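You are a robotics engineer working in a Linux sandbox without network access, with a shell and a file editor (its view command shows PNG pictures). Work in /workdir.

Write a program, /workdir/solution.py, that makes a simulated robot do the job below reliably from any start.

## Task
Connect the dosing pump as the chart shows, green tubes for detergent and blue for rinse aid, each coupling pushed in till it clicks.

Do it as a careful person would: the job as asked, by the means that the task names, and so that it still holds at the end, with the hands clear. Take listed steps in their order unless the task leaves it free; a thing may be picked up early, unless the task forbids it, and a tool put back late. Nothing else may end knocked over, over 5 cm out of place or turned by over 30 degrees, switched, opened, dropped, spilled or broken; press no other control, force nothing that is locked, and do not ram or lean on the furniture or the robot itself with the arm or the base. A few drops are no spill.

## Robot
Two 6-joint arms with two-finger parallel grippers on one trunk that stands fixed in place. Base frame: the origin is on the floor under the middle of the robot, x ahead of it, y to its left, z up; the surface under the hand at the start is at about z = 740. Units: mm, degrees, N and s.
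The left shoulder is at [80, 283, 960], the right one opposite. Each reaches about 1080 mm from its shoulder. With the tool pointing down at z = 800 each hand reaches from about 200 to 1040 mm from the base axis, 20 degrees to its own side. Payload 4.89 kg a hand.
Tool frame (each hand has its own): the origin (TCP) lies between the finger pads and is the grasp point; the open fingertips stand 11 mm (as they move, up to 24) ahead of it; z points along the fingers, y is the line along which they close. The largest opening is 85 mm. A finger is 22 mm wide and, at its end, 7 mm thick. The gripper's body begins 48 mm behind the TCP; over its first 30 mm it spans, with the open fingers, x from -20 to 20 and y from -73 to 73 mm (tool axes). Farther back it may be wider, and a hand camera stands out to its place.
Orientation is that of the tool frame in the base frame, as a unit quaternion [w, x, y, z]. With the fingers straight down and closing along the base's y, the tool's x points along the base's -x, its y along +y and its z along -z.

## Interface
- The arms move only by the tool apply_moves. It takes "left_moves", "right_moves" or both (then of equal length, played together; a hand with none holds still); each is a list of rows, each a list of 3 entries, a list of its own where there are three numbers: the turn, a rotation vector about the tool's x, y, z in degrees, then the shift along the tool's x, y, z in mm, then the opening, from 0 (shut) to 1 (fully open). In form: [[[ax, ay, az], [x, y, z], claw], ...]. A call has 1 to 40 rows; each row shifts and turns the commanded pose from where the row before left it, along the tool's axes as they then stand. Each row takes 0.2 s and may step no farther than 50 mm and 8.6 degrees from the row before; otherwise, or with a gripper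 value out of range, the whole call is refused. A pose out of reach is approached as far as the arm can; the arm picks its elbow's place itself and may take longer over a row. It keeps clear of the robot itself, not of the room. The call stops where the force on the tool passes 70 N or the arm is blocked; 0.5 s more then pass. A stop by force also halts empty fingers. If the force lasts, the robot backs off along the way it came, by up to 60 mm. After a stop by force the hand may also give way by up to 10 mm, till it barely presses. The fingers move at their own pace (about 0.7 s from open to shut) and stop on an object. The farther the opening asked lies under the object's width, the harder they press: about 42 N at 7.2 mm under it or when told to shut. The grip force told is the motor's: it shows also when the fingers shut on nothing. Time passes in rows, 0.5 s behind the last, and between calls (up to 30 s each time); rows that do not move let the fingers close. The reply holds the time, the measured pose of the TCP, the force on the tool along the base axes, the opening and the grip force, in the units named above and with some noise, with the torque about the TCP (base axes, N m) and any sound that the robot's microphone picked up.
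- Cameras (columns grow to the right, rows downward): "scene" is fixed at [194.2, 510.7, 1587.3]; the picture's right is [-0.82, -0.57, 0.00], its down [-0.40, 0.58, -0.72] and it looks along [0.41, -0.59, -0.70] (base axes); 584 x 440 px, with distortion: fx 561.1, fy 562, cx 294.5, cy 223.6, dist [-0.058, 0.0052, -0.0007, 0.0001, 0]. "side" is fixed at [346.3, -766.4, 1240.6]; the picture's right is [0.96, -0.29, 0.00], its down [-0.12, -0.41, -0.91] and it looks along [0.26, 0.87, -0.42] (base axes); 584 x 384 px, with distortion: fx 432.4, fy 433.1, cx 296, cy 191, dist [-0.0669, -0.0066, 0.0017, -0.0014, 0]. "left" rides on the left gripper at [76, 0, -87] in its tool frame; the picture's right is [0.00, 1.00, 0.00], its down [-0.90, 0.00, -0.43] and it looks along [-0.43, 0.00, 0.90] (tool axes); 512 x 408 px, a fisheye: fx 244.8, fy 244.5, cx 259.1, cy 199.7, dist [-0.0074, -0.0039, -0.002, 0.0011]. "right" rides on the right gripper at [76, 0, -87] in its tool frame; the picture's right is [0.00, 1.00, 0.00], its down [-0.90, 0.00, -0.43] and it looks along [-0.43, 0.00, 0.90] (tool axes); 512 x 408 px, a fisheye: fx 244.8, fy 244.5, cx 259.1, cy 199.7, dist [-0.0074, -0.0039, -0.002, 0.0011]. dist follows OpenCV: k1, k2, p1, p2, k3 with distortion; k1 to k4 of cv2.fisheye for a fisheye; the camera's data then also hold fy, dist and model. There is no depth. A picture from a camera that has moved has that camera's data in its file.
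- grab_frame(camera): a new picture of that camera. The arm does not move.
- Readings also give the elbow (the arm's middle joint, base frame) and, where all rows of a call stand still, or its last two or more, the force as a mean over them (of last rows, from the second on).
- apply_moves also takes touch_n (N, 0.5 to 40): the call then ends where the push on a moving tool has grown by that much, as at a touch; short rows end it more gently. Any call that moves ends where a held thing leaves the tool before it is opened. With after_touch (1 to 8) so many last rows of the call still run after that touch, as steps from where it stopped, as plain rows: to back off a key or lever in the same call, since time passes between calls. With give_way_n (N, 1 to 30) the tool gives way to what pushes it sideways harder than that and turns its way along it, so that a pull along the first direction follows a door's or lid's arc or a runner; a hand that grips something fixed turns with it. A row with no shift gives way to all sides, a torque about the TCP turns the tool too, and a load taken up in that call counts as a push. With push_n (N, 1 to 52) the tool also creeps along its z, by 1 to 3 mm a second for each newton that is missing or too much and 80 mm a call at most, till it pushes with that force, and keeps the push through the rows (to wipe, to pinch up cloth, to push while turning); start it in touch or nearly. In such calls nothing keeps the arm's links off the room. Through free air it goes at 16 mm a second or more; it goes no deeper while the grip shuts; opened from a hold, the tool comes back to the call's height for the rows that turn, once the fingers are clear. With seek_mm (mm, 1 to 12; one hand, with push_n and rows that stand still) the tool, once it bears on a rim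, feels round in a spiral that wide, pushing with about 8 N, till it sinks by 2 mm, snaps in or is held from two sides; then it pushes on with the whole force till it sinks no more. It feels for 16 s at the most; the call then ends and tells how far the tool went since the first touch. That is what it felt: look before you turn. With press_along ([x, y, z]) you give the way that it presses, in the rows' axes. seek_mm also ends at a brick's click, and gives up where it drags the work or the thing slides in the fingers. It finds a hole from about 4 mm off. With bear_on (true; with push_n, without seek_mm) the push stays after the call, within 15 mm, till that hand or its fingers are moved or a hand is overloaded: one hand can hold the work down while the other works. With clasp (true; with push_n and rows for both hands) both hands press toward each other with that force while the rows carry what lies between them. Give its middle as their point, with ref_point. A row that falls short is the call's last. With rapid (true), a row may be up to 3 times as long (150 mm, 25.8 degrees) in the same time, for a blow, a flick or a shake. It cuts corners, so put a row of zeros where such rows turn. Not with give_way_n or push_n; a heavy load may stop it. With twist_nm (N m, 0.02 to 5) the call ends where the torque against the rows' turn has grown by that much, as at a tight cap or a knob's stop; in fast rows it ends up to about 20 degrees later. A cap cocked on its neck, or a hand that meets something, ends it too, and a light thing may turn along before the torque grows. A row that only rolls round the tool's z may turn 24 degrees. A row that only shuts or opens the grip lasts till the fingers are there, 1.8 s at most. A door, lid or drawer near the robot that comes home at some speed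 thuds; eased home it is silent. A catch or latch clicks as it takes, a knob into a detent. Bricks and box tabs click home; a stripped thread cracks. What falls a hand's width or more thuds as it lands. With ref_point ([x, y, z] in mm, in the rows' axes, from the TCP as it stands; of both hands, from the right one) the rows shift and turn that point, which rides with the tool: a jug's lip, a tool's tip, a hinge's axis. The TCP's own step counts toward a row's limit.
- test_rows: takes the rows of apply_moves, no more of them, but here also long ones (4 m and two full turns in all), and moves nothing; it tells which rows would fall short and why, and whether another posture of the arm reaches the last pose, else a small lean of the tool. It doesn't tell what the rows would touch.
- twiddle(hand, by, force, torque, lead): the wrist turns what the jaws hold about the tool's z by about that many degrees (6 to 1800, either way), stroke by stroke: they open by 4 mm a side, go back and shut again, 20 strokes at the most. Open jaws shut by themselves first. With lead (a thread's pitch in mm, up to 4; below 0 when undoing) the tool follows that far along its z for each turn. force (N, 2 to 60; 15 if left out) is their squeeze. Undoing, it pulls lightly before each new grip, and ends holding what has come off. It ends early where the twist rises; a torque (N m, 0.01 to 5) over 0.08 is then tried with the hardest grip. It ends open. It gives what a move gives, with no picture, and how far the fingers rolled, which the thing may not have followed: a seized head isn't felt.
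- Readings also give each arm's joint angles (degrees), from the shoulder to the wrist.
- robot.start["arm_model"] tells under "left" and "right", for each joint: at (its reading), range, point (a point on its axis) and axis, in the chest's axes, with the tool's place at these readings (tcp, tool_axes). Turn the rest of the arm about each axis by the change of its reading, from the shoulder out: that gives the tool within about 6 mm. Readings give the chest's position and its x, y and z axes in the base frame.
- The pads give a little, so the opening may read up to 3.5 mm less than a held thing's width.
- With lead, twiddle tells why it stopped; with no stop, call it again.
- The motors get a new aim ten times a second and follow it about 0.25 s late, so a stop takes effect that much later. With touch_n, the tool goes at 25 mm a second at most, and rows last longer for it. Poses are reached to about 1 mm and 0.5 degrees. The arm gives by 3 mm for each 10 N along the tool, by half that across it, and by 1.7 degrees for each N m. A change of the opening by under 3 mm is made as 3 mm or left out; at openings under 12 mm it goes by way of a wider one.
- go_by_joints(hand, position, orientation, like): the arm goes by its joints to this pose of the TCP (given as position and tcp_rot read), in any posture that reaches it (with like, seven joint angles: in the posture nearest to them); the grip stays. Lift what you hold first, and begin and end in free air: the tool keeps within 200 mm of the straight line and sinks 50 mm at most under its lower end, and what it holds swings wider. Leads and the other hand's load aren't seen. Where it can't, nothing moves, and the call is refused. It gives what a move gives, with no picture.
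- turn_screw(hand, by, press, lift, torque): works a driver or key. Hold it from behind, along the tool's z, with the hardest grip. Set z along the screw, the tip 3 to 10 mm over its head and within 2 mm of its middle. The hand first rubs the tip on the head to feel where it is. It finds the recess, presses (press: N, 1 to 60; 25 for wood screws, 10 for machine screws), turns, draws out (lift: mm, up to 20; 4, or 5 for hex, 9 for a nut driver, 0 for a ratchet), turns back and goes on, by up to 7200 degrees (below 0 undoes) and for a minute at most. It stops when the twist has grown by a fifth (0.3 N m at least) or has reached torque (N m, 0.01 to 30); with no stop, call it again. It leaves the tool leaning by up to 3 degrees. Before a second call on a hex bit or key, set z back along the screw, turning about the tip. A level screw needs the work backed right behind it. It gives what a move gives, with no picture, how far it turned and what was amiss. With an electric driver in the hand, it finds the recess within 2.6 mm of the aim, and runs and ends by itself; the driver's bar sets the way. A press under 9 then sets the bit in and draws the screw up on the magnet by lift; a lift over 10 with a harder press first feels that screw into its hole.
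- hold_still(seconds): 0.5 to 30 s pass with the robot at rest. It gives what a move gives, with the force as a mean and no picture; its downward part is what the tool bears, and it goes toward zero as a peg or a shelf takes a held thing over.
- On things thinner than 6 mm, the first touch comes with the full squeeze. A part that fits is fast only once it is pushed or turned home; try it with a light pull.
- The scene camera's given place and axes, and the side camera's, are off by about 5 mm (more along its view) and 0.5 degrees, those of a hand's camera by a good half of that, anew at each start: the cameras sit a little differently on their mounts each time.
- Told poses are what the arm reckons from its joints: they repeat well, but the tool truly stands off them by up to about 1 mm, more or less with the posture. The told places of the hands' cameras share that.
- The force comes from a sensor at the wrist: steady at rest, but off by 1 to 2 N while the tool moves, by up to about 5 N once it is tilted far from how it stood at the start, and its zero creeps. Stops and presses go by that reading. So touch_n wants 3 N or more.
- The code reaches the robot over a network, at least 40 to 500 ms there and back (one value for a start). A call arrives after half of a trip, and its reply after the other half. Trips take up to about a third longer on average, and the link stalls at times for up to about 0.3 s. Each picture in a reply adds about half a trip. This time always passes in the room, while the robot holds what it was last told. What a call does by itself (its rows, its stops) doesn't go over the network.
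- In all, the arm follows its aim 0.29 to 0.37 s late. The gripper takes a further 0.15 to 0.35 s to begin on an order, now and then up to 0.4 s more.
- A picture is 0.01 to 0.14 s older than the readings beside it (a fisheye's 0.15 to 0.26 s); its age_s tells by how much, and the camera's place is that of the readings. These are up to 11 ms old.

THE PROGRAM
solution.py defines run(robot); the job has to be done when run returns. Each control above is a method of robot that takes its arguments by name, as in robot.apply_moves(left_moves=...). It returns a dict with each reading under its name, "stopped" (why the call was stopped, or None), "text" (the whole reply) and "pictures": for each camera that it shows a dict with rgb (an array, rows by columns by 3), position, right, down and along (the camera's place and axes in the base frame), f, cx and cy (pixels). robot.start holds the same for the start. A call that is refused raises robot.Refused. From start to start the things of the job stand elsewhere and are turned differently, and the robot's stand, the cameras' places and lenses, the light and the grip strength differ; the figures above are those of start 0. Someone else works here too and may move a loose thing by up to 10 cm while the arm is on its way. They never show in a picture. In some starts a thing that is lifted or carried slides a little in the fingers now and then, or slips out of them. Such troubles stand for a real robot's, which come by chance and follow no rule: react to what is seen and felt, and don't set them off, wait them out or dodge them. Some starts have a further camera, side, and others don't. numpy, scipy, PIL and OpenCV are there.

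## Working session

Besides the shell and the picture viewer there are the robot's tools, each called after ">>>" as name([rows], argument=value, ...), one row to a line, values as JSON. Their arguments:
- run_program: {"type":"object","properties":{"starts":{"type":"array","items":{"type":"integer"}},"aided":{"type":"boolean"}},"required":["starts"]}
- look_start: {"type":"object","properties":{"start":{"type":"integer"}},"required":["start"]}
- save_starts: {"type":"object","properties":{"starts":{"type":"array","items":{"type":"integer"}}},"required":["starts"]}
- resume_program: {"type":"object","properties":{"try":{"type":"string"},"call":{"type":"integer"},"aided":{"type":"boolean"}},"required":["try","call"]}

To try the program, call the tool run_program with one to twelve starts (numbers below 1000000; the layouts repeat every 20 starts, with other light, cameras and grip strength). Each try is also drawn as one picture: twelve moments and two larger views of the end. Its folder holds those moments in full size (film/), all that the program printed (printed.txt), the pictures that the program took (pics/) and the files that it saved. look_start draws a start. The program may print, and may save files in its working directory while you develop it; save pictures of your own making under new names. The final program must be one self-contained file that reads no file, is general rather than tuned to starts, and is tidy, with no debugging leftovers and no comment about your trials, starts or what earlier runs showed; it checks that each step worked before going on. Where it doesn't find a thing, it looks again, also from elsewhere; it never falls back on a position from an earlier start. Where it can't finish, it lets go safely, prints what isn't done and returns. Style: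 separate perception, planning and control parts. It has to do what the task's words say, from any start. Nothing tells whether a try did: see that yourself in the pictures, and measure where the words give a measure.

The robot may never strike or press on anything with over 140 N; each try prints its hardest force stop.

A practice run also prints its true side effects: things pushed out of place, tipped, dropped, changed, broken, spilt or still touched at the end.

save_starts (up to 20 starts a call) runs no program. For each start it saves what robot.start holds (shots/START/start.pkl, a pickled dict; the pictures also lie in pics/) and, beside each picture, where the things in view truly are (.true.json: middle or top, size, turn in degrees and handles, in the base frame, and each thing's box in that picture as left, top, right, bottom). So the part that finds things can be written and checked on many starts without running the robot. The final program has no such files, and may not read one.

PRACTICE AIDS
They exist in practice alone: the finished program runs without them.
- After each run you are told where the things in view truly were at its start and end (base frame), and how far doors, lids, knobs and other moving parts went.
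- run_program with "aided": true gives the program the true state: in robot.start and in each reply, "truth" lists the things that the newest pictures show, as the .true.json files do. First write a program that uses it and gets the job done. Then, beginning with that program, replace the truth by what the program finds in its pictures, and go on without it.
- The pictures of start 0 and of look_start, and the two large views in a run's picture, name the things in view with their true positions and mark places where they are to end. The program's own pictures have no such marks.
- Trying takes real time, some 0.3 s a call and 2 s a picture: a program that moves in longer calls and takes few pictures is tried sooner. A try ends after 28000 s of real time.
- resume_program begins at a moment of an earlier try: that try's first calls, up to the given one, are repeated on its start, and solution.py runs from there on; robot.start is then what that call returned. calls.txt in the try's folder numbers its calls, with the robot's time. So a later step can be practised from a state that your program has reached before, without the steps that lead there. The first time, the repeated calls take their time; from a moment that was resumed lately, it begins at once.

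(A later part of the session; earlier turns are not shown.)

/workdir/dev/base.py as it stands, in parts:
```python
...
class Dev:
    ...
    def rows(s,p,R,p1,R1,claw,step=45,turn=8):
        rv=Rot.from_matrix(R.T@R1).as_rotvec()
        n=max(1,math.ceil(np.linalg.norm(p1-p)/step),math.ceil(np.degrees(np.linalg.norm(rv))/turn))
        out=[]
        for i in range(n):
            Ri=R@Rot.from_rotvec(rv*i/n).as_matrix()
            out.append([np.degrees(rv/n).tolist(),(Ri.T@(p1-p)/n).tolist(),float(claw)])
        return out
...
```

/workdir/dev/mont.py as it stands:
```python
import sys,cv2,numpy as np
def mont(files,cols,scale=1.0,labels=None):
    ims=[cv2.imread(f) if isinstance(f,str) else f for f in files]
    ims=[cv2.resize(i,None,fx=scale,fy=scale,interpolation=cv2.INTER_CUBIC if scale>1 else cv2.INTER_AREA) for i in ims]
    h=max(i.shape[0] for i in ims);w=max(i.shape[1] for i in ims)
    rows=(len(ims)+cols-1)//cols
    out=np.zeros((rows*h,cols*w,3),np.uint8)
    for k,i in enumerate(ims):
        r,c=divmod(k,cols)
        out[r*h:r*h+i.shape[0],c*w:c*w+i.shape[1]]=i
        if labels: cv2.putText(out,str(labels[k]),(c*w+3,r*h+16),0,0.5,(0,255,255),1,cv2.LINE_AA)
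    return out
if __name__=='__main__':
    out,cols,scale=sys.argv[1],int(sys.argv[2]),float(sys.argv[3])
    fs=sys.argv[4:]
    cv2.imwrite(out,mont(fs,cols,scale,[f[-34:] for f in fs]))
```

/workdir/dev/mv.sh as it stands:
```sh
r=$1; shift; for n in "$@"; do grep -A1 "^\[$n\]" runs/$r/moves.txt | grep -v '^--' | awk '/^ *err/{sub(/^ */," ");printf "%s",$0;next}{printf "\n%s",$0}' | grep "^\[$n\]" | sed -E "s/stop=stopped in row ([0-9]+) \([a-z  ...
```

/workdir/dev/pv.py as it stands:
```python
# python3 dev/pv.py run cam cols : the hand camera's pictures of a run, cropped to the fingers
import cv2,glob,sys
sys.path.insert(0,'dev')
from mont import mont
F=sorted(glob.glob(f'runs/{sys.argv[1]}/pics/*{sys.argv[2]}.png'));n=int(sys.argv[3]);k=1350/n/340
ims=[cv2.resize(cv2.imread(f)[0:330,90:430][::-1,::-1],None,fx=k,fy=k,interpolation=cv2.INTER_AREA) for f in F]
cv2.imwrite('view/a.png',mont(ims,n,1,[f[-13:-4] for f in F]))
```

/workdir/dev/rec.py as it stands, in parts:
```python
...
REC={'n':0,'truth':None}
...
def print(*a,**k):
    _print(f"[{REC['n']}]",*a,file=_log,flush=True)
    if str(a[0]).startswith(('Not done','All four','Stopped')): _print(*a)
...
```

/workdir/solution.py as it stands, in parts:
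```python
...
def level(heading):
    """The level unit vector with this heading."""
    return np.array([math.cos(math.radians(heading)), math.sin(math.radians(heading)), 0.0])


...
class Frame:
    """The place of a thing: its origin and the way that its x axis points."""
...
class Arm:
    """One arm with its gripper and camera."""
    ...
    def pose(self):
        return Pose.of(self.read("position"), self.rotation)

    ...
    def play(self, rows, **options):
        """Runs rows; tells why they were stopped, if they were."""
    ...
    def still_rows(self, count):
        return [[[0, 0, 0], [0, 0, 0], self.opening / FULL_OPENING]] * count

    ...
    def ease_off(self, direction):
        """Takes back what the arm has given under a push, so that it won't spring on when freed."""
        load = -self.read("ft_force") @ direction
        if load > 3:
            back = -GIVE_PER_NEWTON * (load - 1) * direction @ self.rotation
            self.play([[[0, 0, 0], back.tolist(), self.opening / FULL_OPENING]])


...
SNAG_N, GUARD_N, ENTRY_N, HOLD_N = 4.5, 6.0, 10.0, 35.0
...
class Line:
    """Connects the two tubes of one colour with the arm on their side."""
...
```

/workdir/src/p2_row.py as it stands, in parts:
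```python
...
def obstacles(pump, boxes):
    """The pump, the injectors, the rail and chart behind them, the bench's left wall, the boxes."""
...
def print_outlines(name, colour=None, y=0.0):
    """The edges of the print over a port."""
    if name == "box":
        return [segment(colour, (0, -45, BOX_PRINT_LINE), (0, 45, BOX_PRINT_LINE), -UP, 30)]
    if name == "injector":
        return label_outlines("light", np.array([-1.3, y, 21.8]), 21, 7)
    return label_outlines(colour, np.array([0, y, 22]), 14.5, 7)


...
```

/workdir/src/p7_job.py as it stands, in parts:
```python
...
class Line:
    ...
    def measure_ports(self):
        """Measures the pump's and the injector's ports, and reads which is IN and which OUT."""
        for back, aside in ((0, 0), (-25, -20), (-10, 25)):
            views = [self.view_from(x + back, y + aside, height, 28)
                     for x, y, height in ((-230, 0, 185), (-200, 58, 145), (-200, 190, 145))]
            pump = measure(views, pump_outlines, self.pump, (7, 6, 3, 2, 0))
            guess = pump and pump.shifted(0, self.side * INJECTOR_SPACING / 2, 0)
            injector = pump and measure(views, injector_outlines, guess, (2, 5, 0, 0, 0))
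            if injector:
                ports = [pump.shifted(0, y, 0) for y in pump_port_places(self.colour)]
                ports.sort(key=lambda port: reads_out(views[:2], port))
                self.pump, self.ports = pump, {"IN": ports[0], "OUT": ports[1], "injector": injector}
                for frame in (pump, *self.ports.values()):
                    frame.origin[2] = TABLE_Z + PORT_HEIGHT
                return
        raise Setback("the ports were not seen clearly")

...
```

```bash
cd /workdir; sh dev/mv.sh 019_start108 0 1 2; python3 dev/pv.py 019_start108 left 4
```

```text
[0] t=1068.6 left n=1 {} p=[344.9 255.1 765.5] h=34.6 tilt=0.2 F=[-0.6 0. 1.3] w=30.0 
[0] t=1074.1 left n=5 {touch_n: 4.5} p=[345.2 255.4 873.3] h=34.8 tilt=0.1 F=[ 2.6 0. -0.8] w=30.0 STOP 4 the force on the tool changed by a[] err [ 0.3 0.3 -81.7]
[0] t=1076.4 left n=1 {touch_n: 4.5} p=[379.6 254.4 872.8] h=34.7 tilt=0.1 F=[-0.7 -1. 0.5] w=30.0 err [-0.6 -1. -0.5]
[0] t=1080.7 left n=3 {touch_n: 4.5} p=[379.2 254.7 955.5] h=34.7 tilt=0.2 F=[ 0.2 -0.5 0. ] w=30.0 err [-0.4 0.3 0.5]
[1] t=1084.3 left n=6 {} p=[563.9 280.1 956.5] h=-0.0 tilt=-14.3 F=[-0.4 -0.4 0.4] w=85.1 err [ 1.1 0.1 -1. ]
[2] t=1087.8 left n=5 {} p=[471.6 170.3 978.9] h=0.1 tilt=4.2 F=[-0.2 -0.4 0.4] w=85.1 err [-0.3 0.3 0.1]
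```

View /workdir/view/a.png

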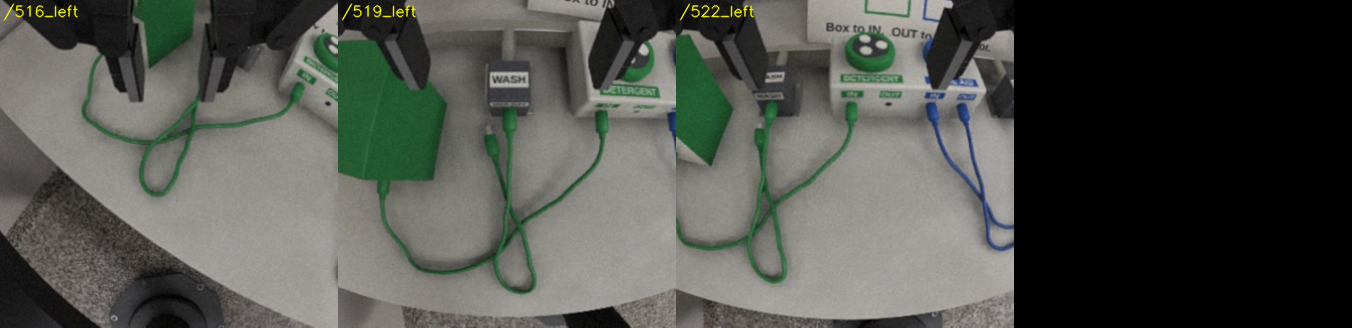

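```bash
cd /workdir; cat > dev/exp_out.py <<'E'

_insert3=Line.insert
def _insert4(self,name):
    _insert3(self,name);arm=self.arm;f=self.ports[name].forward;REC['k']=REC.get('k',int(arm.robot.start['left_position'][0]))+1
    want=(1.6,2.5,6,3.5,2)[REC['k']%5];x0=arm.pose.position@f
    for i in range(20):
        arm.play([[[0,0,0],(-0.8*f@arm.rotation).tolist(),0]]+arm.still_rows(2))
        if x0-arm.pose.position@f>want+0.2: break
    arm.ease_off(-f);print('  PULLED',name,round(x0-arm.pose.position@f,1))
Line.insert=_insert4
E
cat src/p*.py dev/rec.py dev/exp_out.py > solution.py; python3 -m py_compile solution.py
```

```text
(no output)
```

>>> run_program(starts=[47,52,55,48,41,44], aided=true)

```text
start 47: the program ran to its end; ended at 1419 s after 685 calls; force stops 0; side effects: none; picture: runs/020_start47/film.png
truly, at the start (base frame, mm): green dosing tube middle [536.0, 180.0, 751.0]; green coupling middle [447.0, 85.0, 748.0], turned 178.0 degrees; green coupling middle [493.0, 61.0, 748.0], turned -28.0 degrees; green dosing tube middle [512.0, 286.0, 744.0]; green coupling middle [535.0, 159.0, 748.0], turned -122.0 degrees; green coupling middle [584.0, 178.0, 748.0], turned 19.0 degrees; blue dosing tube middle [459.0, -151.0, 744.0]; blue coupling middle [486.0, -25.0, 748.0], turned 176.0 degrees; blue coupling middle [534.0, -46.0, 748.0], turned -170.0 degrees; blue dosing tube middle [545.0, -268.0, 744.0]; blue coupling middle [563.0, -139.0, 748.0], turned 180.0 degrees; blue coupling middle [612.0, -157.0, 748.0], turned -166.0 degrees; rinse aid box middle [704.0, -306.0, 825.0], turned -86.0 degrees; detergent box middle [702.0, 333.0, 825.0], turned -84.0 degrees; steel baffle middle [665.0, -534.0, 749.0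], turned -90.0 degrees
truly, at the end (base frame, mm): green dosing tube middle [546.0, 212.0, 763.0]; green coupling middle [680.0, 114.0, 780.0], turned -14.0 degrees; green coupling middle [648.0, 326.0, 780.0], turned 57.0 degrees; green dosing tube middle [559.0, 145.0, 763.0]; green coupling middle [680.0, 62.0, 780.0], turned 74.0 degrees; green coupling middle [680.0, 230.0, 780.0], turned 41.0 degrees; blue dosing tube middle [571.0, -154.0, 762.0]; blue coupling middle [680.0, -2.0, 780.0], turned -137.0 degrees; blue coupling middle [649.0, -311.0, 780.0], turned -43.0 degrees; blue dosing tube middle [556.0, -112.0, 761.0]; blue coupling middle [680.0, -54.0, 780.0], turned -110.0 degrees; blue coupling middle [680.0, -170.0, 780.0], turned -151.0 degrees; rinse aid box middle [713.0, -304.0, 825.0], turned -83.0 degrees; detergent box middle [712.0, 335.0, 825.0], turned -82.0 degrees; steel baffle middle [665.0, -534.0, 749.0], turned -90.0 degrees; steel baffle middle [665.0, -596.0, 749.0], turned -90.0 degrees
All four tubes are connected.

start 52: the program ran to its end; ended at 1580 s after 742 calls; force stops 0; side effects: none; picture: runs/020_start52/film.png
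truly, at the start (base frame, mm): green dosing tube middle [374.0, 324.0, 744.0]; green coupling middle [398.0, 197.0, 748.0], turned 46.0 degrees; green coupling middle [446.0, 216.0, 748.0], turned 5.0 degrees; green dosing tube middle [574.0, 256.0, 744.0]; green coupling middle [522.0, 137.0, 748.0], turned -179.0 degrees; green coupling middle [573.0, 126.0, 748.0], turned -141.0 degrees; blue dosing tube middle [448.0, -343.0, 745.0]; blue coupling middle [435.0, -215.0, 748.0], turned 83.0 degrees; blue coupling middle [486.0, -219.0, 748.0], turned -29.0 degrees; blue dosing tube middle [443.0, -204.0, 744.0]; blue coupling middle [465.0, -77.0, 748.0], turned 180.0 degrees; blue coupling middle [513.0, -96.0, 748.0], turned 175.0 degrees; rinse aid box middle [646.0, -281.0, 825.0], turned -95.0 degrees; detergent box middle [681.0, 369.0, 825.0], turned -77.0 degrees; steel baffle middle [615.0, -534.0, 749.0], turned -90.0 degrees
truly, at the end (base frame, mm): green dosing tube middle [514.0, 229.0, 761.0]; green coupling middle [630.0, 114.0, 780.0], turned -75.0 degrees; green coupling middle [624.0, 357.0, 780.0], turned -64.0 degrees; green dosing tube middle [509.0, 145.0, 762.0]; green coupling middle [630.0, 62.0, 780.0], turned -61.0 degrees; green coupling middle [630.0, 230.0, 780.0], turned 15.0 degrees; blue dosing tube middle [506.0, -111.0, 762.0]; blue coupling middle [630.0, -54.0, 780.0], turned -155.0 degrees; blue coupling middle [629.0, -169.0, 780.0], turned 71.0 degrees; blue dosing tube middle [507.0, -129.0, 761.0]; blue coupling middle [630.0, -2.0, 780.0], turned -126.0 degrees; blue coupling middle [592.0, -277.0, 780.0], turned 17.0 degrees; rinse aid box middle [657.0, -284.0, 825.0], turned -96.0 degrees; detergent box middle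 [687.0, 369.0, 825.0], turned -80.0 degrees; steel baffle middle [615.0, -534.0, 749.0], turned -90.0 degrees
All four tubes are connected.

start 55: the program ran to its end; ended at 1418 s after 646 calls; force stops 0; side effects: none; picture: runs/020_start55/film.png
truly, at the start (base frame, mm): green dosing tube middle [594.0, 315.0, 744.0]; green coupling middle [607.0, 190.0, 748.0], turned -127.0 degrees; green coupling middle [646.0, 195.0, 748.0], turned -119.0 degrees; green dosing tube middle [591.0, 220.0, 746.0]; green coupling middle [560.0, 94.0, 748.0], turned -178.0 degrees; green coupling middle [630.0, 93.0, 748.0], turned -173.0 degrees; blue dosing tube middle [624.0, -173.0, 745.0]; blue coupling middle [600.0, -69.0, 748.0], turned 103.0 degrees; blue coupling middle [644.0, -41.0, 748.0], turned -168.0 degrees; blue dosing tube middle [663.0, -264.0, 744.0]; blue coupling middle [619.0, -151.0, 748.0], turned -55.0 degrees; blue coupling middle [667.0, -130.0, 748.0], turned -29.0 degrees; detergent box middle [734.0, 284.0, 825.0], turned -89.0 degrees; rinse aid box middle [748.0, -356.0, 825.0], turned -100.0 degrees; steel baffle middle [715.0, -584.0, 749.0], turned -90.0 degrees; steel baffle middle [715.0, -646.0, 749.0], turned -90.0 degrees
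truly, at the end (base frame, mm): green dosing tube middle [609.0, 94.0, 762.0]; green coupling middle [730.0, 12.0, 780.0], turned -68.0 degrees; green coupling middle [730.0, 180.0, 780.0], turned 6.0 degrees; green dosing tube middle [597.0, 161.0, 762.0]; green coupling middle [730.0, 64.0, 780.0], turned -17.0 degrees; green coupling middle [691.0, 285.0, 780.0], turned 89.0 degrees; blue dosing tube middle [622.0, -173.0, 761.0]; blue coupling middle [730.0, -52.0, 780.0], turned -137.0 degrees; blue coupling middle [693.0, -347.0, 780.0], turned -162.0 degrees; blue dosing tube middle [609.0, -144.0, 762.0]; blue coupling middle [730.0, -104.0, 780.0], turned 147.0 degrees; blue coupling middle [730.0, -220.0, 780.0], turned -116.0 degrees; rinse aid box middle [757.0, -356.0, 825.0], turned -97.0 degrees; detergent box middle [756.0, 293.0, 825.0], turned -84.0 degrees; steel baffle middle [715.0, -584.0, 749.0], turned -90.0 degrees; steel baffle middle [715.0, -646.0, 749.0], turned -90.0 degrees
All four tubes are connected.

start 48: the program ran to its end; ended at 1611 s after 766 calls; force stops 0; side effects: none; picture: runs/020_start48/film.png
truly, at the start (base frame, mm): green dosing tube middle [340.0, 406.0, 744.0]; green coupling middle [351.0, 276.0, 748.0], turned -150.0 degrees; green coupling middle [401.0, 291.0, 748.0], turned 6.0 degrees; green dosing tube middle [434.0, 249.0, 744.0]; green coupling middle [441.0, 116.0, 748.0], turned -129.0 degrees; green coupling middle [486.0, 142.0, 748.0], turned -32.0 degrees; blue dosing tube middle [416.0, -106.0, 744.0]; blue coupling middle [404.0, 23.0, 748.0], turned -167.0 degrees; blue coupling middle [456.0, 17.0, 748.0], turned -153.0 degrees; blue dosing tube middle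 [518.0, -178.0, 744.0]; blue coupling middle [501.0, -50.0, 748.0], turned -164.0 degrees; blue coupling middle [553.0, -53.0, 748.0], turned -150.0 degrees; rinse aid box middle [607.0, -254.0, 825.0], turned -104.0 degrees; detergent box middle [624.0, 410.0, 825.0], turned -90.0 degrees; tube chart middle [846.0, 32.0, 873.0], turned -96.0 degrees
truly, at the end (base frame, mm): green dosing tube middle [473.0, 195.0, 763.0]; green coupling middle [580.0, 280.0, 780.0], turned 98.0 degrees; green coupling middle [580.0, 112.0, 780.0], turned -60.0 degrees; green dosing tube middle [467.0, 292.0, 760.0]; green coupling middle [580.0, 164.0, 780.0], turned 57.0 degrees; green coupling middle [566.0, 410.0, 780.0], turned 97.0 degrees; blue dosing tube middle [464.0, -86.0, 761.0]; blue coupling middle [580.0, 48.0, 780.0], turned -116.0 degrees; blue coupling middle [551.0, -241.0, 780.0], turned 98.0 degrees; blue dosing tube middle [456.0, -63.0, 761.0]; blue coupling middle [580.0, -4.0, 780.0], turned -163.0 degrees; blue coupling middle [580.0, -120.0, 780.0], turned -112.0 degrees; rinse aid box middle [614.0, -255.0, 825.0], turned -102.0 degrees; detergent box middle [630.0, 409.0, 825.0], turned -91.0 degrees; steel baffle middle [565.0, -484.0, 749.0], turned -90.0 degrees; steel baffle middle [565.0, -546.0, 749.0], turned -90.0 degrees
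All four tubes are connected.

start 41: the program ran to its end; ended at 1414 s after 642 calls; force stops 0; side effects: none; picture: runs/020_start41/film.png
truly, at the start (base frame, mm): green dosing tube middle [482.0, 98.0, 744.0]; green coupling middle [485.0, -32.0, 748.0], turned -153.0 degrees; green coupling middle [536.0, -21.0, 748.0], turned -100.0 degrees; green dosing tube middle [687.0, 57.0, 744.0]; green coupling middle [618.0, -50.0, 748.0], turned -171.0 degrees; green coupling middle [665.0, -72.0, 748.0], turned -136.0 degrees; blue dosing tube middle [503.0, -378.0, 744.0]; blue coupling middle [482.0, -250.0, 748.0], turned -163.0 degrees; blue coupling middle [534.0, -252.0, 748.0], turned -149.0 degrees; blue dosing tube middle [617.0, -295.0, 744.0]; blue coupling middle [570.0, -174.0, 748.0], turned -151.0 degrees; blue coupling middle [621.0, -166.0, 748.0], turned -137.0 degrees; detergent box middle [789.0, 236.0, 825.0], turned -95.0 degrees; rinse aid box middle [761.0, -387.0, 825.0], turned -102.0 degrees
truly, at the end (base frame, mm): green dosing tube middle [615.0, 130.0, 761.0]; green coupling middle [730.0, 14.0, 780.0], turned -38.0 degrees; green coupling middle [727.0, 242.0, 780.0], turned 45.0 degrees; green dosing tube middle [609.0, 41.0, 762.0]; green coupling middle [730.0, -38.0, 780.0], turned -37.0 degrees; green coupling middle [730.0, 130.0, 780.0], turned 16.0 degrees; blue dosing tube middle [606.0, -213.0, 762.0]; blue coupling middle [730.0, -154.0, 780.0], turned 170.0 degrees; blue coupling middle [730.0, -270.0, 780.0], turned -162.0 degrees; blue dosing tube middle [611.0, -228.0, 761.0]; blue coupling middle [730.0, -102.0, 780.0], turned -149.0 degrees; blue coupling middle [702.0,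 -375.0, 780.0], turned 179.0 degrees; rinse aid box middle [765.0, -387.0, 825.0], turned -101.0 degrees; detergent box middle [791.0, 236.0, 825.0], turned -95.0 degrees; steel baffle middle [715.0, -634.0, 749.0], turned -90.0 degrees; steel baffle middle [715.0, -696.0, 749.0], turned -90.0 degrees
All four tubes are connected.

start 44: the program ran to its end; ended at 1394 s after 663 calls; force stops 0; side effects: none; picture: runs/020_start44/film.png
truly, at the start (base frame, mm): green dosing tube middle [434.0, 185.0, 744.0]; green coupling middle [462.0, 76.0, 748.0], turned -163.0 degrees; green coupling middle [513.0, 79.0, 748.0], turned -52.0 degrees; green dosing tube middle [478.0, 330.0, 744.0]; green coupling middle [451.0, 203.0, 748.0], turned -116.0 degrees; green coupling middle [503.0, 202.0, 748.0], turned -117.0 degrees; blue dosing tube middle [395.0, -273.0, 744.0]; blue coupling middle [377.0, -145.0, 748.0], turned -164.0 degrees; blue coupling middle [429.0, -148.0, 748.0], turned -174.0 degrees; blue dosing tube middle [452.0, -148.0, 744.0]; blue coupling middle [415.0, -20.0, 748.0], turned -109.0 degrees; blue coupling middle [465.0, -32.0, 748.0], turned -165.0 degrees; rinse aid box middle [617.0, -281.0, 825.0], turned -101.0 degrees; detergent box middle [639.0, 383.0, 825.0], turned -87.0 degrees; tube chart middle [852.0, 61.0, 873.0], turned -90.0 degrees
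truly, at the end (base frame, mm): green dosing tube middle [477.0, 233.0, 762.0]; green coupling middle [580.0, 114.0, 780.0], turned 68.0 degrees; green coupling middle [579.0, 379.0, 780.0], turned 111.0 degrees; green dosing tube middle [459.0, 144.0, 762.0]; green coupling middle [580.0, 62.0, 780.0], turned -70.0 degrees; green coupling middle [580.0, 230.0, 780.0], turned 9.0 degrees; blue dosing tube middle [458.0, -131.0, 764.0]; blue coupling middle [580.0, -54.0, 780.0], turned 83.0 degrees; blue coupling middle [580.0, -170.0, 780.0], turned -78.0 degrees; blue dosing tube middle [471.0, -133.0, 764.0]; blue coupling middle [580.0, -2.0, 779.0], turned 132.0 degrees; blue coupling middle [559.0, -267.0, 780.0], turned 71.0 degrees; rinse aid box middle [622.0, -280.0, 825.0], turned -101.0 degrees; detergent box middle [644.0, 382.0, 825.0], turned -87.0 degrees; steel baffle middle [565.0, -534.0, 749.0], turned -90.0 degrees; steel baffle middle [565.0, -596.0, 749.0], turned -90.0 degrees
All four tubes are connected.
```

```bash
cd /workdir; for r in runs/020_*; do echo "== ${r#runs/}"; grep -E "PULLED|gaps|STEP (Press|Unplug)|: (the|some|no |there)" $r/log.txt | grep -v "pressed home" | sed -E 's/: stopped: .*//;s/^\[[0-9]+\] +//;s/PULLED /-/;s/STEP Press/P/;s/injector/inj/g;s/gaps /\n   /' | tr '\n' ' ' | sed 's/    /\n   /g' | cut -c1-200; echo; done; grep -c "touch_n': 4.5.*stop=stopped" runs/020_*/moves.txt
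```

```text
== 020_start41
-box 2.6 -IN 6.9 -OUT 7.5 -inj 3.0
    IN 6.4 OUT 6.8 box 2.6 inj 2.7 P
     IN -0.1 OUT 6.7 box 2.7 inj 2.2 P
     IN -0.1 OUT 0.2 box 2.8 inj 2.6 P
     IN -0.1 OUT -0.1 box 0.2 inj 2.5 P
     IN 0.2 OUT -0.0 box 0.3 inj -0.5 -box 2.5 -IN 2.8 -OUT 7.7 -inj 6.9
    IN 2.2 OUT 7.3 box 2.3 inj 7.1 P
     IN -0.2 OUT 7.4 box 2.2 inj 6.9 P
     IN -0.1 OUT -0.5 box 2.1 inj 7.1 P
     IN -0.1 OUT -0.4 box 0.0 inj 7.0 P
     IN -0.1 OUT -0.2 box 0.2 inj -0.4
    IN -0.2 OUT -0.2 box 0.1 inj -0.3 

== 020_start44
-box 3.0 -IN 7.4 blue: the right arm was stopped: stopped in row 4 (right hand): the force on the tool changed by as much as was asked; the commanded pose now lies on the row's line, as far along as t
    IN 9.2 OUT 1.9 box 2.9 inj 6.5 P
     IN 0.5 OUT 1.8 box 2.8 inj 6.5 P
     IN 0.2 OUT -0.1 box 2.6 inj 6.2 P
     IN 0.6 OUT -0.1 box -0.1 inj 6.2 P
     IN 0.6 OUT -0.5 box 0.0 inj -0.6 -box 2.4 -IN 3.5 -inj 7.1 -OUT 3.8
    IN 2.4 OUT 2.5 box 2.0 inj 6.7 P
     IN -0.5 OUT 2.7 box 1.7 inj 7.0 P
     IN -0.5 OUT -0.5 box 1.9 inj 6.6 P
     IN -0.4 OUT -0.4 box -0.6 inj 6.9 P
     IN -0.4 OUT -0.5 box -0.4 inj -0.3
    IN 0.4 OUT -0.4 box -0.1 inj -0.9 

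== 020_start47
-box 3.8 -IN 2.5 -OUT 2.4 -inj 2.8
    IN 1.4 OUT 1.4 box 3.2 inj 2.1 P
     IN -0.1 OUT 1.4 box 3.5 inj 2.0 P
     IN 0.0 OUT -0.3 box 3.4 inj 2.0 P
     IN -0.1 OUT -0.0 box 0.0 inj 2.0 P
     IN 0.2 OUT -0.1 box -0.4 inj -0.7 -box 6.8 -IN 7.2 -inj 3.1 -OUT 2.0
    IN 6.9 OUT 1.7 box 7.1 inj 2.2 P
     IN 0.1 OUT 1.8 box 7.1 inj 2.5 P
     IN -0.2 OUT -0.3 box 7.2 inj 1.8 P
     IN -0.2 OUT -0.2 box 0.3 inj 2.3 P
     IN -0.2 OUT -0.2 box 0.1 inj -0.7
    IN -0.1 OUT -0.2 box -0.0 inj -0.5 

== 020_start48
-box 2.8 -IN 2.6 -OUT 7.0 -inj 3.7
    IN 2.1 OUT 6.8 box 2.1 inj 3.1 P
     IN -0.0 OUT 6.9 box 2.4 inj 2.8 P
     IN -0.3 OUT -0.1 box 2.1 inj 3.0 P
     IN 0.0 OUT 0.1 box 0.1 inj 2.9 P
     IN -0.2 OUT -0.3 box -0.2 inj -0.6 -box 2.1 -IN 2.5 green: something lies under the fingers -inj 3.3 -OUT 7.4
    IN 1.8 OUT 7.5 box 1.5 inj 2.5 P
     IN -0.4 OUT 7.5 box 1.3 inj 2.5 P
     IN -0.3 OUT -0.4 box 1.7 inj 2.6 P
     IN -0.1 OUT -0.0 box -0.6 inj 2.4 P
     IN -0.3 OUT -0.5 box -0.6 inj -0.5
    IN 0.1 OUT -0.0 box -0.3 inj -0.5 

== 020_start52
-box 2.9 -IN 2.0 -inj 3.4 -OUT 6.8
    IN 1.8 OUT 6.5 box 2.8 inj 3.1 P
     IN 0.2 OUT 6.5 box 2.9 inj 3.0 P
     IN 0.2 OUT 0.2 box 2.8 inj 3.3 P
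     IN 0.1 OUT 0.1 box -0.1 inj 2.9 P
     IN 0.2 OUT -0.1 box 0.1 inj -0.2 -box 6.6 green: the tube is not in the fingers green: the tube is not in the fingers -IN 2.2 -box 1.9 -OUT 3.2 -inj 7.3
    IN 1.2 OUT 1.9 box 1.9 inj 7.0 P
     IN -0.8 OUT 2.4 box 1.8 inj 6.9 P
     IN -0.7 OUT -0.5 box 1.6 inj 7.2 P
     IN -0.6 OUT -0.6 box -0.1 inj 7.0 P
     IN -0.6 OUT -0.6 box 0.1 inj -0.5
    IN 0.3 OUT 0.1 box -0.0 inj -0.1 

== 020_start55
-box 3.0 -IN 7.2 -inj 7.7 -OUT 3.0
    IN 6.2 OUT 2.2 box 2.8 inj 8.0 P
     IN 0.0 OUT 1.9 box 2.8 inj 7.7 P
     IN 0.1 OUT 0.2 box 3.0 inj 7.9 P
     IN 0.3 OUT -0.1 box 0.3 inj 8.1 P
     IN 0.1 OUT -0.2 box 0.2 inj -0.3 -box 2.2 -IN 3.9 -OUT 7.1 -inj 6.7
    IN 2.9 OUT 7.0 box 2.1 inj 6.2 P
     IN 0.0 OUT 6.6 box 2.2 inj 6.3 P
     IN -0.2 OUT 0.0 box 2.3 inj 6.2 P
     IN -0.1 OUT 0.1 box 0.2 inj 6.2 P
     IN 0.2 OUT -0.1 box 0.3 inj -0.4
    IN 0.2 OUT -0.1 box 0.2 inj -0.5 

runs/020_start41/moves.txt:0
runs/020_start44/moves.txt:0
runs/020_start47/moves.txt:0
runs/020_start48/moves.txt:0
runs/020_start52/moves.txt:2
runs/020_start55/moves.txt:0
```

```bash
cd /workdir; sed -i 's/np.array(\[-1.3, y, 21.8\])/np.array([-1.6, y, 21.8])/' src/p2_row.py; cat > dev/exp_trouble.py <<'E'

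_play3=Arm.play
def _rng(arm):
    if 'rng' not in REC: REC['rng']=np.random.default_rng(int(abs(arm.robot.start['left_position'][0]*10+arm.robot.start['right_position'][1]*77)));REC['drops']=0
    return REC['rng']
def _play4(self,rows,**o):
    r=_rng(self)
    if self.opening<3 and self.width>3 and o.get('touch_n')==GUARD_N and len(rows)>=4 and REC['drops']<3 and r.random()<0.13:
        k=int(r.integers(1,len(rows)));st=_play3(self,rows[:k],**o)
        if st: return st
        REC['drops']+=1;print('  DROP',self.pose.position.round())
        _play3(self,[[[0,0,0],[0,0,0],0.4]]);_play3(self,self.still_rows(1));rows=rows[k:]
    return _play3(self,rows,**o)
Arm.play=_play4
_sb=Line.stand_before
def _sb2(self,name):
    r=_rng(self.arm)
    if name=='box' and not REC.get('moved'+self.colour):
        REC['moved'+self.colour]=1;b=self.ports['box'];d=r.uniform(15,80)*level(r.uniform(-180,180))
        self.ports['box']=self.bench.boxes[self.colour]=Frame(b.origin+d,b.heading+r.uniform(-12,12));print('  MOVED box',d.round())
        for arm in self.bench.arms.values(): arm.planner.obstacles=obstacles(self.bench.pump,self.bench.boxes.values())
    _sb(self,name)
Line.stand_before=_sb2
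_pk=Line.pick
def _pk2(self,end):
    r=_rng(self.arm)
    if not end.port and r.random()<0.12:
        d=r.uniform(10,70)*level(r.uniform(-180,180));print('  MOVED coupling',d.round())
        end=replace(end,frame=Frame(end.frame.origin+d,end.frame.heading+r.uniform(-20,20)))
    _pk(self,end)
Line.pick=_pk2
E
cat src/p*.py dev/rec.py dev/exp_trouble.py > solution.py; python3 -m py_compile solution.py
```

```text
(no output)
```

>>> run_program(starts=[63,65,66,69,53,58,59,60], aided=true)

```text
start 63: the program ran to its end; ended at 1061 s after 404 calls; force stops 0; side effects: none; picture: runs/021_start63/film.png
truly, at the start (base frame, mm): green dosing tube middle [511.0, 71.0, 744.0]; green coupling middle [449.0, -38.0, 748.0], turned -174.0 degrees; green coupling middle [496.0, -60.0, 748.0], turned -49.0 degrees; green dosing tube middle [598.0, 121.0, 744.0]; green coupling middle [529.0, 11.0, 748.0], turned 169.0 degrees; green coupling middle [577.0, -7.0, 748.0], turned -139.0 degrees; blue dosing tube middle [482.0, -419.0, 744.0]; blue coupling middle [475.0, -289.0, 748.0], turned -169.0 degrees; blue coupling middle [526.0, -297.0, 748.0], turned -155.0 degrees; blue dosing tube middle [634.0, -227.0, 744.0]; blue coupling middle [554.0, -132.0, 748.0], turned -107.0 degrees; blue coupling middle [595.0, -101.0, 748.0], turned -98.0 degrees; rinse aid box middle [730.0, -412.0, 825.0], turned -97.0 degrees; detergent box middle [690.0, 286.0, 825.0], turned -82.0 degrees; steel baffle middle [665.0, -634.0, 749.0], turned -90.0 degrees; steel baffle middle [665.0, -696.0, 749.0], turned -90.0 degrees
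truly, at the end (base frame, mm): green dosing tube middle [547.0, 123.0, 763.0]; green coupling middle [679.0, 15.0, 780.0], turned 90.0 degrees; green coupling middle [627.0, 276.0, 780.0], turned 49.0 degrees; green dosing tube middle [559.0, 46.0, 762.0]; green coupling middle [680.0, -38.0, 780.0], turned 82.0 degrees; green coupling middle [680.0, 130.0, 780.0], turned -29.0 degrees; blue dosing tube middle [556.0, -211.0, 761.0]; blue coupling middle [680.0, -154.0, 780.0], turned 159.0 degrees; blue coupling middle [680.0, -270.0, 780.0], turned -164.0 degrees; blue dosing tube middle [574.0, -245.0, 762.0]; blue coupling middle [680.0, -102.0, 780.0], turned 64.0 degrees; blue coupling middle [666.0, -404.0, 780.0], turned 163.0 degrees; detergent box middle [691.0, 286.0, 825.0], turned -82.0 degrees; rinse aid box middle [730.0, -412.0, 825.0], turned -97.0 degrees; steel baffle middle [665.0, -634.0, 749.0], turned -90.0 degrees
All four tubes are connected.

start 65: the program ran to its end; ended at 1171 s after 460 calls; force stops 0; side effects: none; picture: runs/021_start65/film.png
truly, at the start (base frame, mm): green dosing tube middle [600.0, 302.0, 744.0]; green coupling middle [555.0, 181.0, 748.0], turned -176.0 degrees; green coupling middle [606.0, 173.0, 748.0], turned -138.0 degrees; green dosing tube middle [717.0, 255.0, 744.0]; green coupling middle [661.0, 146.0, 748.0], turned 174.0 degrees; green coupling middle [707.0, 122.0, 748.0], turned -93.0 degrees; blue dosing tube middle [519.0, -105.0, 744.0]; blue coupling middle [571.0, 14.0, 748.0], turned 141.0 degrees; blue coupling middle [614.0, -17.0, 748.0], turned 151.0 degrees; blue dosing tube middle [628.0, -267.0, 744.0]; blue coupling middle [646.0, -139.0, 748.0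], turned 180.0 degrees; blue coupling middle [695.0, -157.0, 748.0], turned -166.0 degrees; detergent box middle [811.0, 366.0, 825.0], turned -90.0 degrees; rinse aid box middle [813.0, -328.0, 825.0], turned -104.0 degrees
truly, at the end (base frame, mm): green dosing tube middle [652.0, 229.0, 761.0]; green coupling middle [779.0, 115.0, 780.0], turned -39.0 degrees; green coupling middle [746.0, 366.0, 780.0], turned -70.0 degrees; green dosing tube middle [660.0, 134.0, 762.0]; green coupling middle [780.0, 62.0, 780.0], turned -24.0 degrees; green coupling middle [780.0, 230.0, 780.0], turned -7.0 degrees; blue dosing tube middle [656.0, -114.0, 761.0]; blue coupling middle [780.0, -54.0, 780.0], turned -148.0 degrees; blue coupling middle [780.0, -170.0, 780.0], turned -136.0 degrees; blue dosing tube middle [671.0, -149.0, 765.0]; blue coupling middle [780.0, -2.0, 780.0], turned 175.0 degrees; blue coupling middle [755.0, -314.0, 780.0], turned 175.0 degrees; rinse aid box middle [819.0, -327.0, 825.0], turned -101.0 degrees; detergent box middle [811.0, 366.0, 825.0], turned -90.0 degrees; steel baffle middle [765.0, -534.0, 749.0], turned -90.0 degrees; steel baffle middle [765.0, -596.0, 749.0], turned -90.0 degrees
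All four tubes are connected.

start 66: the program ran to its end; ended at 1154 s after 450 calls; force stops 0; side effects: none; picture: runs/021_start66/film.png
truly, at the start (base frame, mm): green dosing tube middle [636.0, 102.0, 744.0]; green coupling middle [619.0, 4.0, 748.0], turned 153.0 degrees; green coupling middle [662.0, -25.0, 748.0], turned -59.0 degrees; green dosing tube middle [627.0, 261.0, 744.0]; green coupling middle [655.0, 134.0, 748.0], turned -155.0 degrees; green coupling middle [703.0, 156.0, 748.0], turned -91.0 degrees; blue dosing tube middle [498.0, -303.0, 744.0]; blue coupling middle [475.0, -176.0, 748.0], turned -162.0 degrees; blue coupling middle [527.0, -177.0, 748.0], turned -148.0 degrees; blue dosing tube middle [584.0, -225.0, 744.0]; blue coupling middle [521.0, -111.0, 748.0], turned -143.0 degrees; blue coupling middle [571.0, -96.0, 748.0], turned -129.0 degrees; detergent box middle [791.0, 271.0, 825.0], turned -88.0 degrees; rinse aid box middle [756.0, -415.0, 825.0], turned -104.0 degrees
truly, at the end (base frame, mm): green dosing tube middle [625.0, 128.0, 763.0]; green coupling middle [730.0, 15.0, 780.0], turned -79.0 degrees; green coupling middle [729.0, 270.0, 780.0], turned -151.0 degrees; green dosing tube middle [609.0, 44.0, 760.0]; green coupling middle [730.0, -38.0, 780.0], turned -25.0 degrees; green coupling middle [730.0, 130.0, 780.0], turned 20.0 degrees; blue dosing tube middle [606.0, -212.0, 761.0]; blue coupling middle [730.0, -154.0, 780.0], turned 170.0 degrees; blue coupling middle [730.0, -270.0, 780.0], turned 157.0 degrees; blue dosing tube middle [612.0, -239.0, 761.0]; blue coupling middle [730.0, -102.0, 780.0], turned -170.0 degrees; blue coupling middle [694.0, -399.0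, 780.0], turned -112.0 degrees; rinse aid box middle [757.0, -416.0, 825.0], turned -104.0 degrees; detergent box middle [794.0, 271.0, 825.0], turned -89.0 degrees; steel baffle middle [715.0, -634.0, 749.0], turned -90.0 degrees; steel baffle middle [715.0, -696.0, 749.0], turned -90.0 degrees
All four tubes are connected.

start 69: the program ran to its end; ended at 1560 s after 630 calls; force stops 0; side effects: none; picture: runs/021_start69/film.png
truly, at the start (base frame, mm): green dosing tube middle [326.0, 54.0, 744.0]; green coupling middle [334.0, -76.0, 748.0], turned -162.0 degrees; green coupling middle [384.0, -63.0, 748.0], turned -42.0 degrees; green dosing tube middle [503.0, 248.0, 744.0]; green coupling middle [454.0, 128.0, 748.0], turned -177.0 degrees; green coupling middle [505.0, 118.0, 748.0], turned -139.0 degrees; blue dosing tube middle [430.0, -324.0, 744.0]; blue coupling middle [344.0, -227.0, 748.0], turned -130.0 degrees; blue coupling middle [389.0, -201.0, 748.0], turned -110.0 degrees; blue dosing tube middle [545.0, -345.0, 753.0]; blue coupling middle [485.0, -244.0, 748.0], turned 19.0 degrees; blue coupling middle [528.0, -214.0, 749.0], turned -56.0 degrees; detergent box middle [630.0, 239.0, 825.0], turned -96.0 degrees; rinse aid box middle [639.0, -389.0, 825.0], turned -94.0 degrees; tube chart middle [824.0, -71.0, 873.0], turned -89.0 degrees
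truly, at the end (base frame, mm): green dosing tube middle [461.0, 130.0, 762.0]; green coupling middle [580.0, 14.0, 780.0], turned -27.0 degrees; green coupling middle [567.0, 246.0, 780.0], turned 88.0 degrees; green dosing tube middle [459.0, 45.0, 762.0]; green coupling middle [580.0, -38.0, 780.0], turned 15.0 degrees; green coupling middle [580.0, 130.0, 780.0], turned -3.0 degrees; blue dosing tube middle [472.0, -237.0, 760.0]; blue coupling middle [580.0, -102.0, 780.0], turned -133.0 degrees; blue coupling middle [573.0, -379.0, 780.0], turned -102.0 degrees; blue dosing tube middle [459.0, -189.0, 768.0]; blue coupling middle [580.0, -154.0, 780.0], turned -108.0 degrees; blue coupling middle [580.0, -270.0, 779.0], turned -110.0 degrees; detergent box middle [631.0, 239.0, 825.0], turned -96.0 degrees; rinse aid box middle [638.0, -387.0, 825.0], turned -96.0 degrees; steel baffle middle [565.0, -634.0, 749.0], turned -90.0 degrees; steel baffle middle [565.0, -696.0, 749.0], turned -90.0 degrees
All four tubes are connected.

start 53: the program ran to its end; ended at 2197 s after 990 calls; force stops 0; side effects: green tube a on the floor; green tube b on the floor; picture: runs/021_start53/film.png
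truly, at the start (base frame, mm): green dosing tube middle [632.0, 108.0, 744.0]; green coupling middle [640.0, -5.0, 748.0], turned -174.0 degrees; green coupling middle [692.0, -11.0, 748.0], turned -39.0 degrees; green dosing tube middle [690.0, 271.0, 744.0]; green coupling middle [650.0, 158.0, 748.0], turned 173.0 degrees; green coupling middle [697.0, 138.0, 748.0], turned -59.0 degrees; blue dosing tube middle [564.0, -339.0, 744.0]; blue coupling middle [515.0, -220.0, 748.0], turned -148.0 degrees; blue coupling middle [557.0, -212.0, 748.0], turned 106.0 degrees; blue dosing tube middle [595.0, -243.0, 745.0]; blue coupling middle [572.0, -117.0, 748.0], turned -176.0 degrees; blue coupling middle [609.0, -116.0, 748.0], turned -79.0 degrees; detergent box middle [773.0, 301.0, 825.0], turned -93.0 degrees; rinse aid box middle [752.0, -340.0, 825.0], turned -103.0 degrees
truly, at the end (base frame, mm): green dosing tube middle [410.0, 322.0, 4.0]; green coupling middle [301.0, 342.0, 8.0], turned 105.0 degrees; green coupling middle [277.0, 309.0, 8.0], turned -152.0 degrees; green dosing tube middle [587.0, 85.0, 753.0]; green coupling middle [730.0, 65.0, 780.0], turned -27.0 degrees; green coupling middle [645.0, 216.0, 748.0], turned -75.0 degrees; blue dosing tube middle [606.0, -160.0, 762.0]; blue coupling middle [730.0, -104.0, 780.0], turned -175.0 degrees; blue coupling middle [730.0, -220.0, 780.0], turned -174.0 degrees; blue dosing tube middle [607.0, -178.0, 761.0]; blue coupling middle [730.0, -53.0, 780.0], turned 96.0 degrees; blue coupling middle [693.0, -327.0, 780.0], turned -143.0 degrees; rinse aid box middle [756.0, -341.0, 825.0], turned -101.0 degrees; detergent box middle [772.0, 299.0, 825.0], turned -90.0 degrees; steel baffle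 middle [715.0, -584.0, 749.0], turned -90.0 degrees; steel baffle middle [715.0, -646.0, 749.0], turned -90.0 degrees
Not done: green box to IN, green injector to OUT

start 58: the program ran to its end; ended at 1434 s after 563 calls; force stops 0; side effects: none; picture: runs/021_start58/film.png
truly, at the start (base frame, mm): green dosing tube middle [445.0, 101.0, 744.0]; green coupling middle [463.0, -28.0, 748.0], turned -147.0 degrees; green coupling middle [512.0, -10.0, 748.0], turned -109.0 degrees; green dosing tube middle [493.0, 224.0, 744.0]; green coupling middle [501.0, 95.0, 748.0], turned -152.0 degrees; green coupling middle [551.0, 108.0, 748.0], turned -114.0 degrees; blue dosing tube middle [405.0, -358.0, 746.0]; blue coupling middle [422.0, -229.0, 748.0], turned 55.0 degrees; blue coupling middle [472.0, -247.0, 748.0], turned -26.0 degrees; blue dosing tube middle [404.0, -266.0, 744.0]; blue coupling middle [439.0, -141.0, 748.0], turned 175.0 degrees; blue coupling middle [486.0, -165.0, 748.0], turned -165.0 degrees; detergent box middle [661.0, 257.0, 825.0], turned -61.0 degrees; rinse aid box middle [646.0, -416.0, 825.0], turned -94.0 degrees
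truly, at the end (base frame, mm): green dosing tube middle [504.0, 98.0, 761.0]; green coupling middle [630.0, 14.0, 780.0], turned -60.0 degrees; green coupling middle [606.0, 226.0, 780.0], turned 10.0 degrees; green dosing tube middle [508.0, 46.0, 763.0]; green coupling middle [630.0, -38.0, 780.0], turned 67.0 degrees; green coupling middle [630.0, 130.0, 780.0], turned -25.0 degrees; blue dosing tube middle [516.0, -210.0, 762.0]; blue coupling middle [630.0, -270.0, 780.0], turned -179.0 degrees; blue coupling middle [630.0, -154.0, 780.0], turned 75.0 degrees; blue dosing tube middle [513.0, -251.0, 765.0]; blue coupling middle [630.0, -102.0, 780.0], turned 93.0 degrees; blue coupling middle [586.0, -413.0, 780.0], turned 135.0 degrees; rinse aid box middle [651.0, -416.0, 825.0], turned -92.0 degrees; detergent box middle [662.0, 257.0, 825.0], turned -61.0 degrees; steel baffle middle [615.0, -634.0, 749.0], turned -90.0 degrees; steel baffle middle [615.0, -696.0, 749.0], turned -90.0 degrees
All four tubes are connected.

start 59: the program ran to its end; ended at 2428 s after 923 calls; force stops 1, the hardest at 97 N; side effects: none; picture: runs/021_start59/film.png
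truly, at the start (base frame, mm): green dosing tube middle [650.0, 54.0, 744.0]; green coupling middle [696.0, -67.0, 748.0], turned -135.0 degrees; green coupling middle [740.0, -40.0, 748.0], turned -97.0 degrees; green dosing tube middle [737.0, 222.0, 744.0]; green coupling middle [695.0, 99.0, 748.0], turned -174.0 degrees; green coupling middle [747.0, 93.0, 748.0], turned -136.0 degrees; blue dosing tube middle [540.0, -240.0, 744.0]; blue coupling middle [574.0, -115.0, 748.0], turned 165.0 degrees; blue coupling middle [620.0, -139.0, 748.0], turned -172.0 degrees; blue dosing tube middle [723.0, -352.0, 744.0]; blue coupling middle [686.0, -251.0, 748.0], turned 15.0 degrees; blue coupling middle [728.0, -220.0, 748.0], turned -124.0 degrees; rinse aid box middle [798.0, -408.0, 825.0], turned -97.0 degrees; detergent box middle [836.0, 288.0, 825.0], turned -84.0 degrees; steel baffle middle [765.0, -634.0, 749.0], turned -90.0 degrees
truly, at the end (base frame, mm): green dosing tube middle [681.0, 131.0, 762.0]; green coupling middle [774.0, 269.0, 780.0], turned -92.0 degrees; green coupling middle [780.0, 14.0, 780.0], turned 93.0 degrees; green dosing tube middle [661.0, 44.0, 762.0]; green coupling middle [780.0, -38.0, 780.0], turned -90.0 degrees; green coupling middle [779.0, 130.0, 780.0], turned -85.0 degrees; blue dosing tube middle [657.0, -236.0, 761.0]; blue coupling middle [780.0, -102.0, 780.0], turned -89.0 degrees; blue coupling middle [739.0, -390.0, 780.0], turned 18.0 degrees; blue dosing tube middle [664.0, -180.0, 762.0]; blue coupling middle [780.0, -154.0, 780.0], turned -115.0 degrees; blue coupling middle [780.0, -270.0, 780.0], turned 110.0 degrees; rinse aid box middle [802.0, -400.0, 825.0], turned -99.0 degrees; detergent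 box middle [837.0, 281.0, 825.0], turned -79.0 degrees; steel baffle middle [765.0, -634.0, 749.0], turned -90.0 degrees; steel baffle middle [765.0, -696.0, 749.0], turned -90.0 degrees
All four tubes are connected.

start 60: the program ran to its end; ended at 1701 s after 595 calls; force stops 0; side effects: none; picture: runs/021_start60/film.png
truly, at the start (base frame, mm): green dosing tube middle [613.0, 172.0, 744.0]; green coupling middle [559.0, 54.0, 748.0], turned -179.0 degrees; green coupling middle [609.0, 42.0, 748.0], turned -130.0 degrees; green dosing tube middle [638.0, 283.0, 745.0]; green coupling middle [602.0, 172.0, 748.0], turned -3.0 degrees; green coupling middle [648.0, 150.0, 748.0], turned -44.0 degrees; blue dosing tube middle [545.0, -279.0, 744.0]; blue coupling middle [464.0, -178.0, 748.0], turned -134.0 degrees; blue coupling middle [510.0, -154.0, 748.0], turned -119.0 degrees; blue dosing tube middle [591.0, -160.0, 744.0]; blue coupling middle [513.0, -56.0, 748.0], turned -136.0 degrees; blue coupling middle [561.0, -34.0, 748.0], turned -121.0 degrees; detergent box middle [707.0, 389.0, 825.0], turned -74.0 degrees; rinse aid box middle [711.0, -305.0, 825.0], turned -86.0 degrees
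truly, at the end (base frame, mm): green dosing tube middle [554.0, 224.0, 761.0]; green coupling middle [679.0, 114.0, 780.0], turned 77.0 degrees; green coupling middle [646.0, 372.0, 780.0], turned -38.0 degrees; green dosing tube middle [562.0, 127.0, 763.0]; green coupling middle [680.0, 62.0, 780.0], turned 3.0 degrees; green coupling middle [680.0, 230.0, 780.0], turned 17.0 degrees; blue dosing tube middle [573.0, -152.0, 761.0]; blue coupling middle [680.0, -2.0, 780.0], turned 168.0 degrees; blue coupling middle [646.0, -308.0, 780.0], turned 165.0 degrees; blue dosing tube middle [556.0, -114.0, 761.0]; blue coupling middle [680.0, -54.0, 780.0], turned -175.0 degrees; blue coupling middle [680.0, -170.0, 780.0], turned -104.0 degrees; detergent box middle [709.0, 390.0, 825.0], turned -75.0 degrees; rinse aid box middle [711.0, -305.0, 825.0], turned -86.0 degrees; steel baffle middle [665.0, -534.0, 749.0], turned -90.0 degrees; steel baffle middle [665.0, -596.0, 749.0], turned -90.0 degrees
All four tubes are connected.
```

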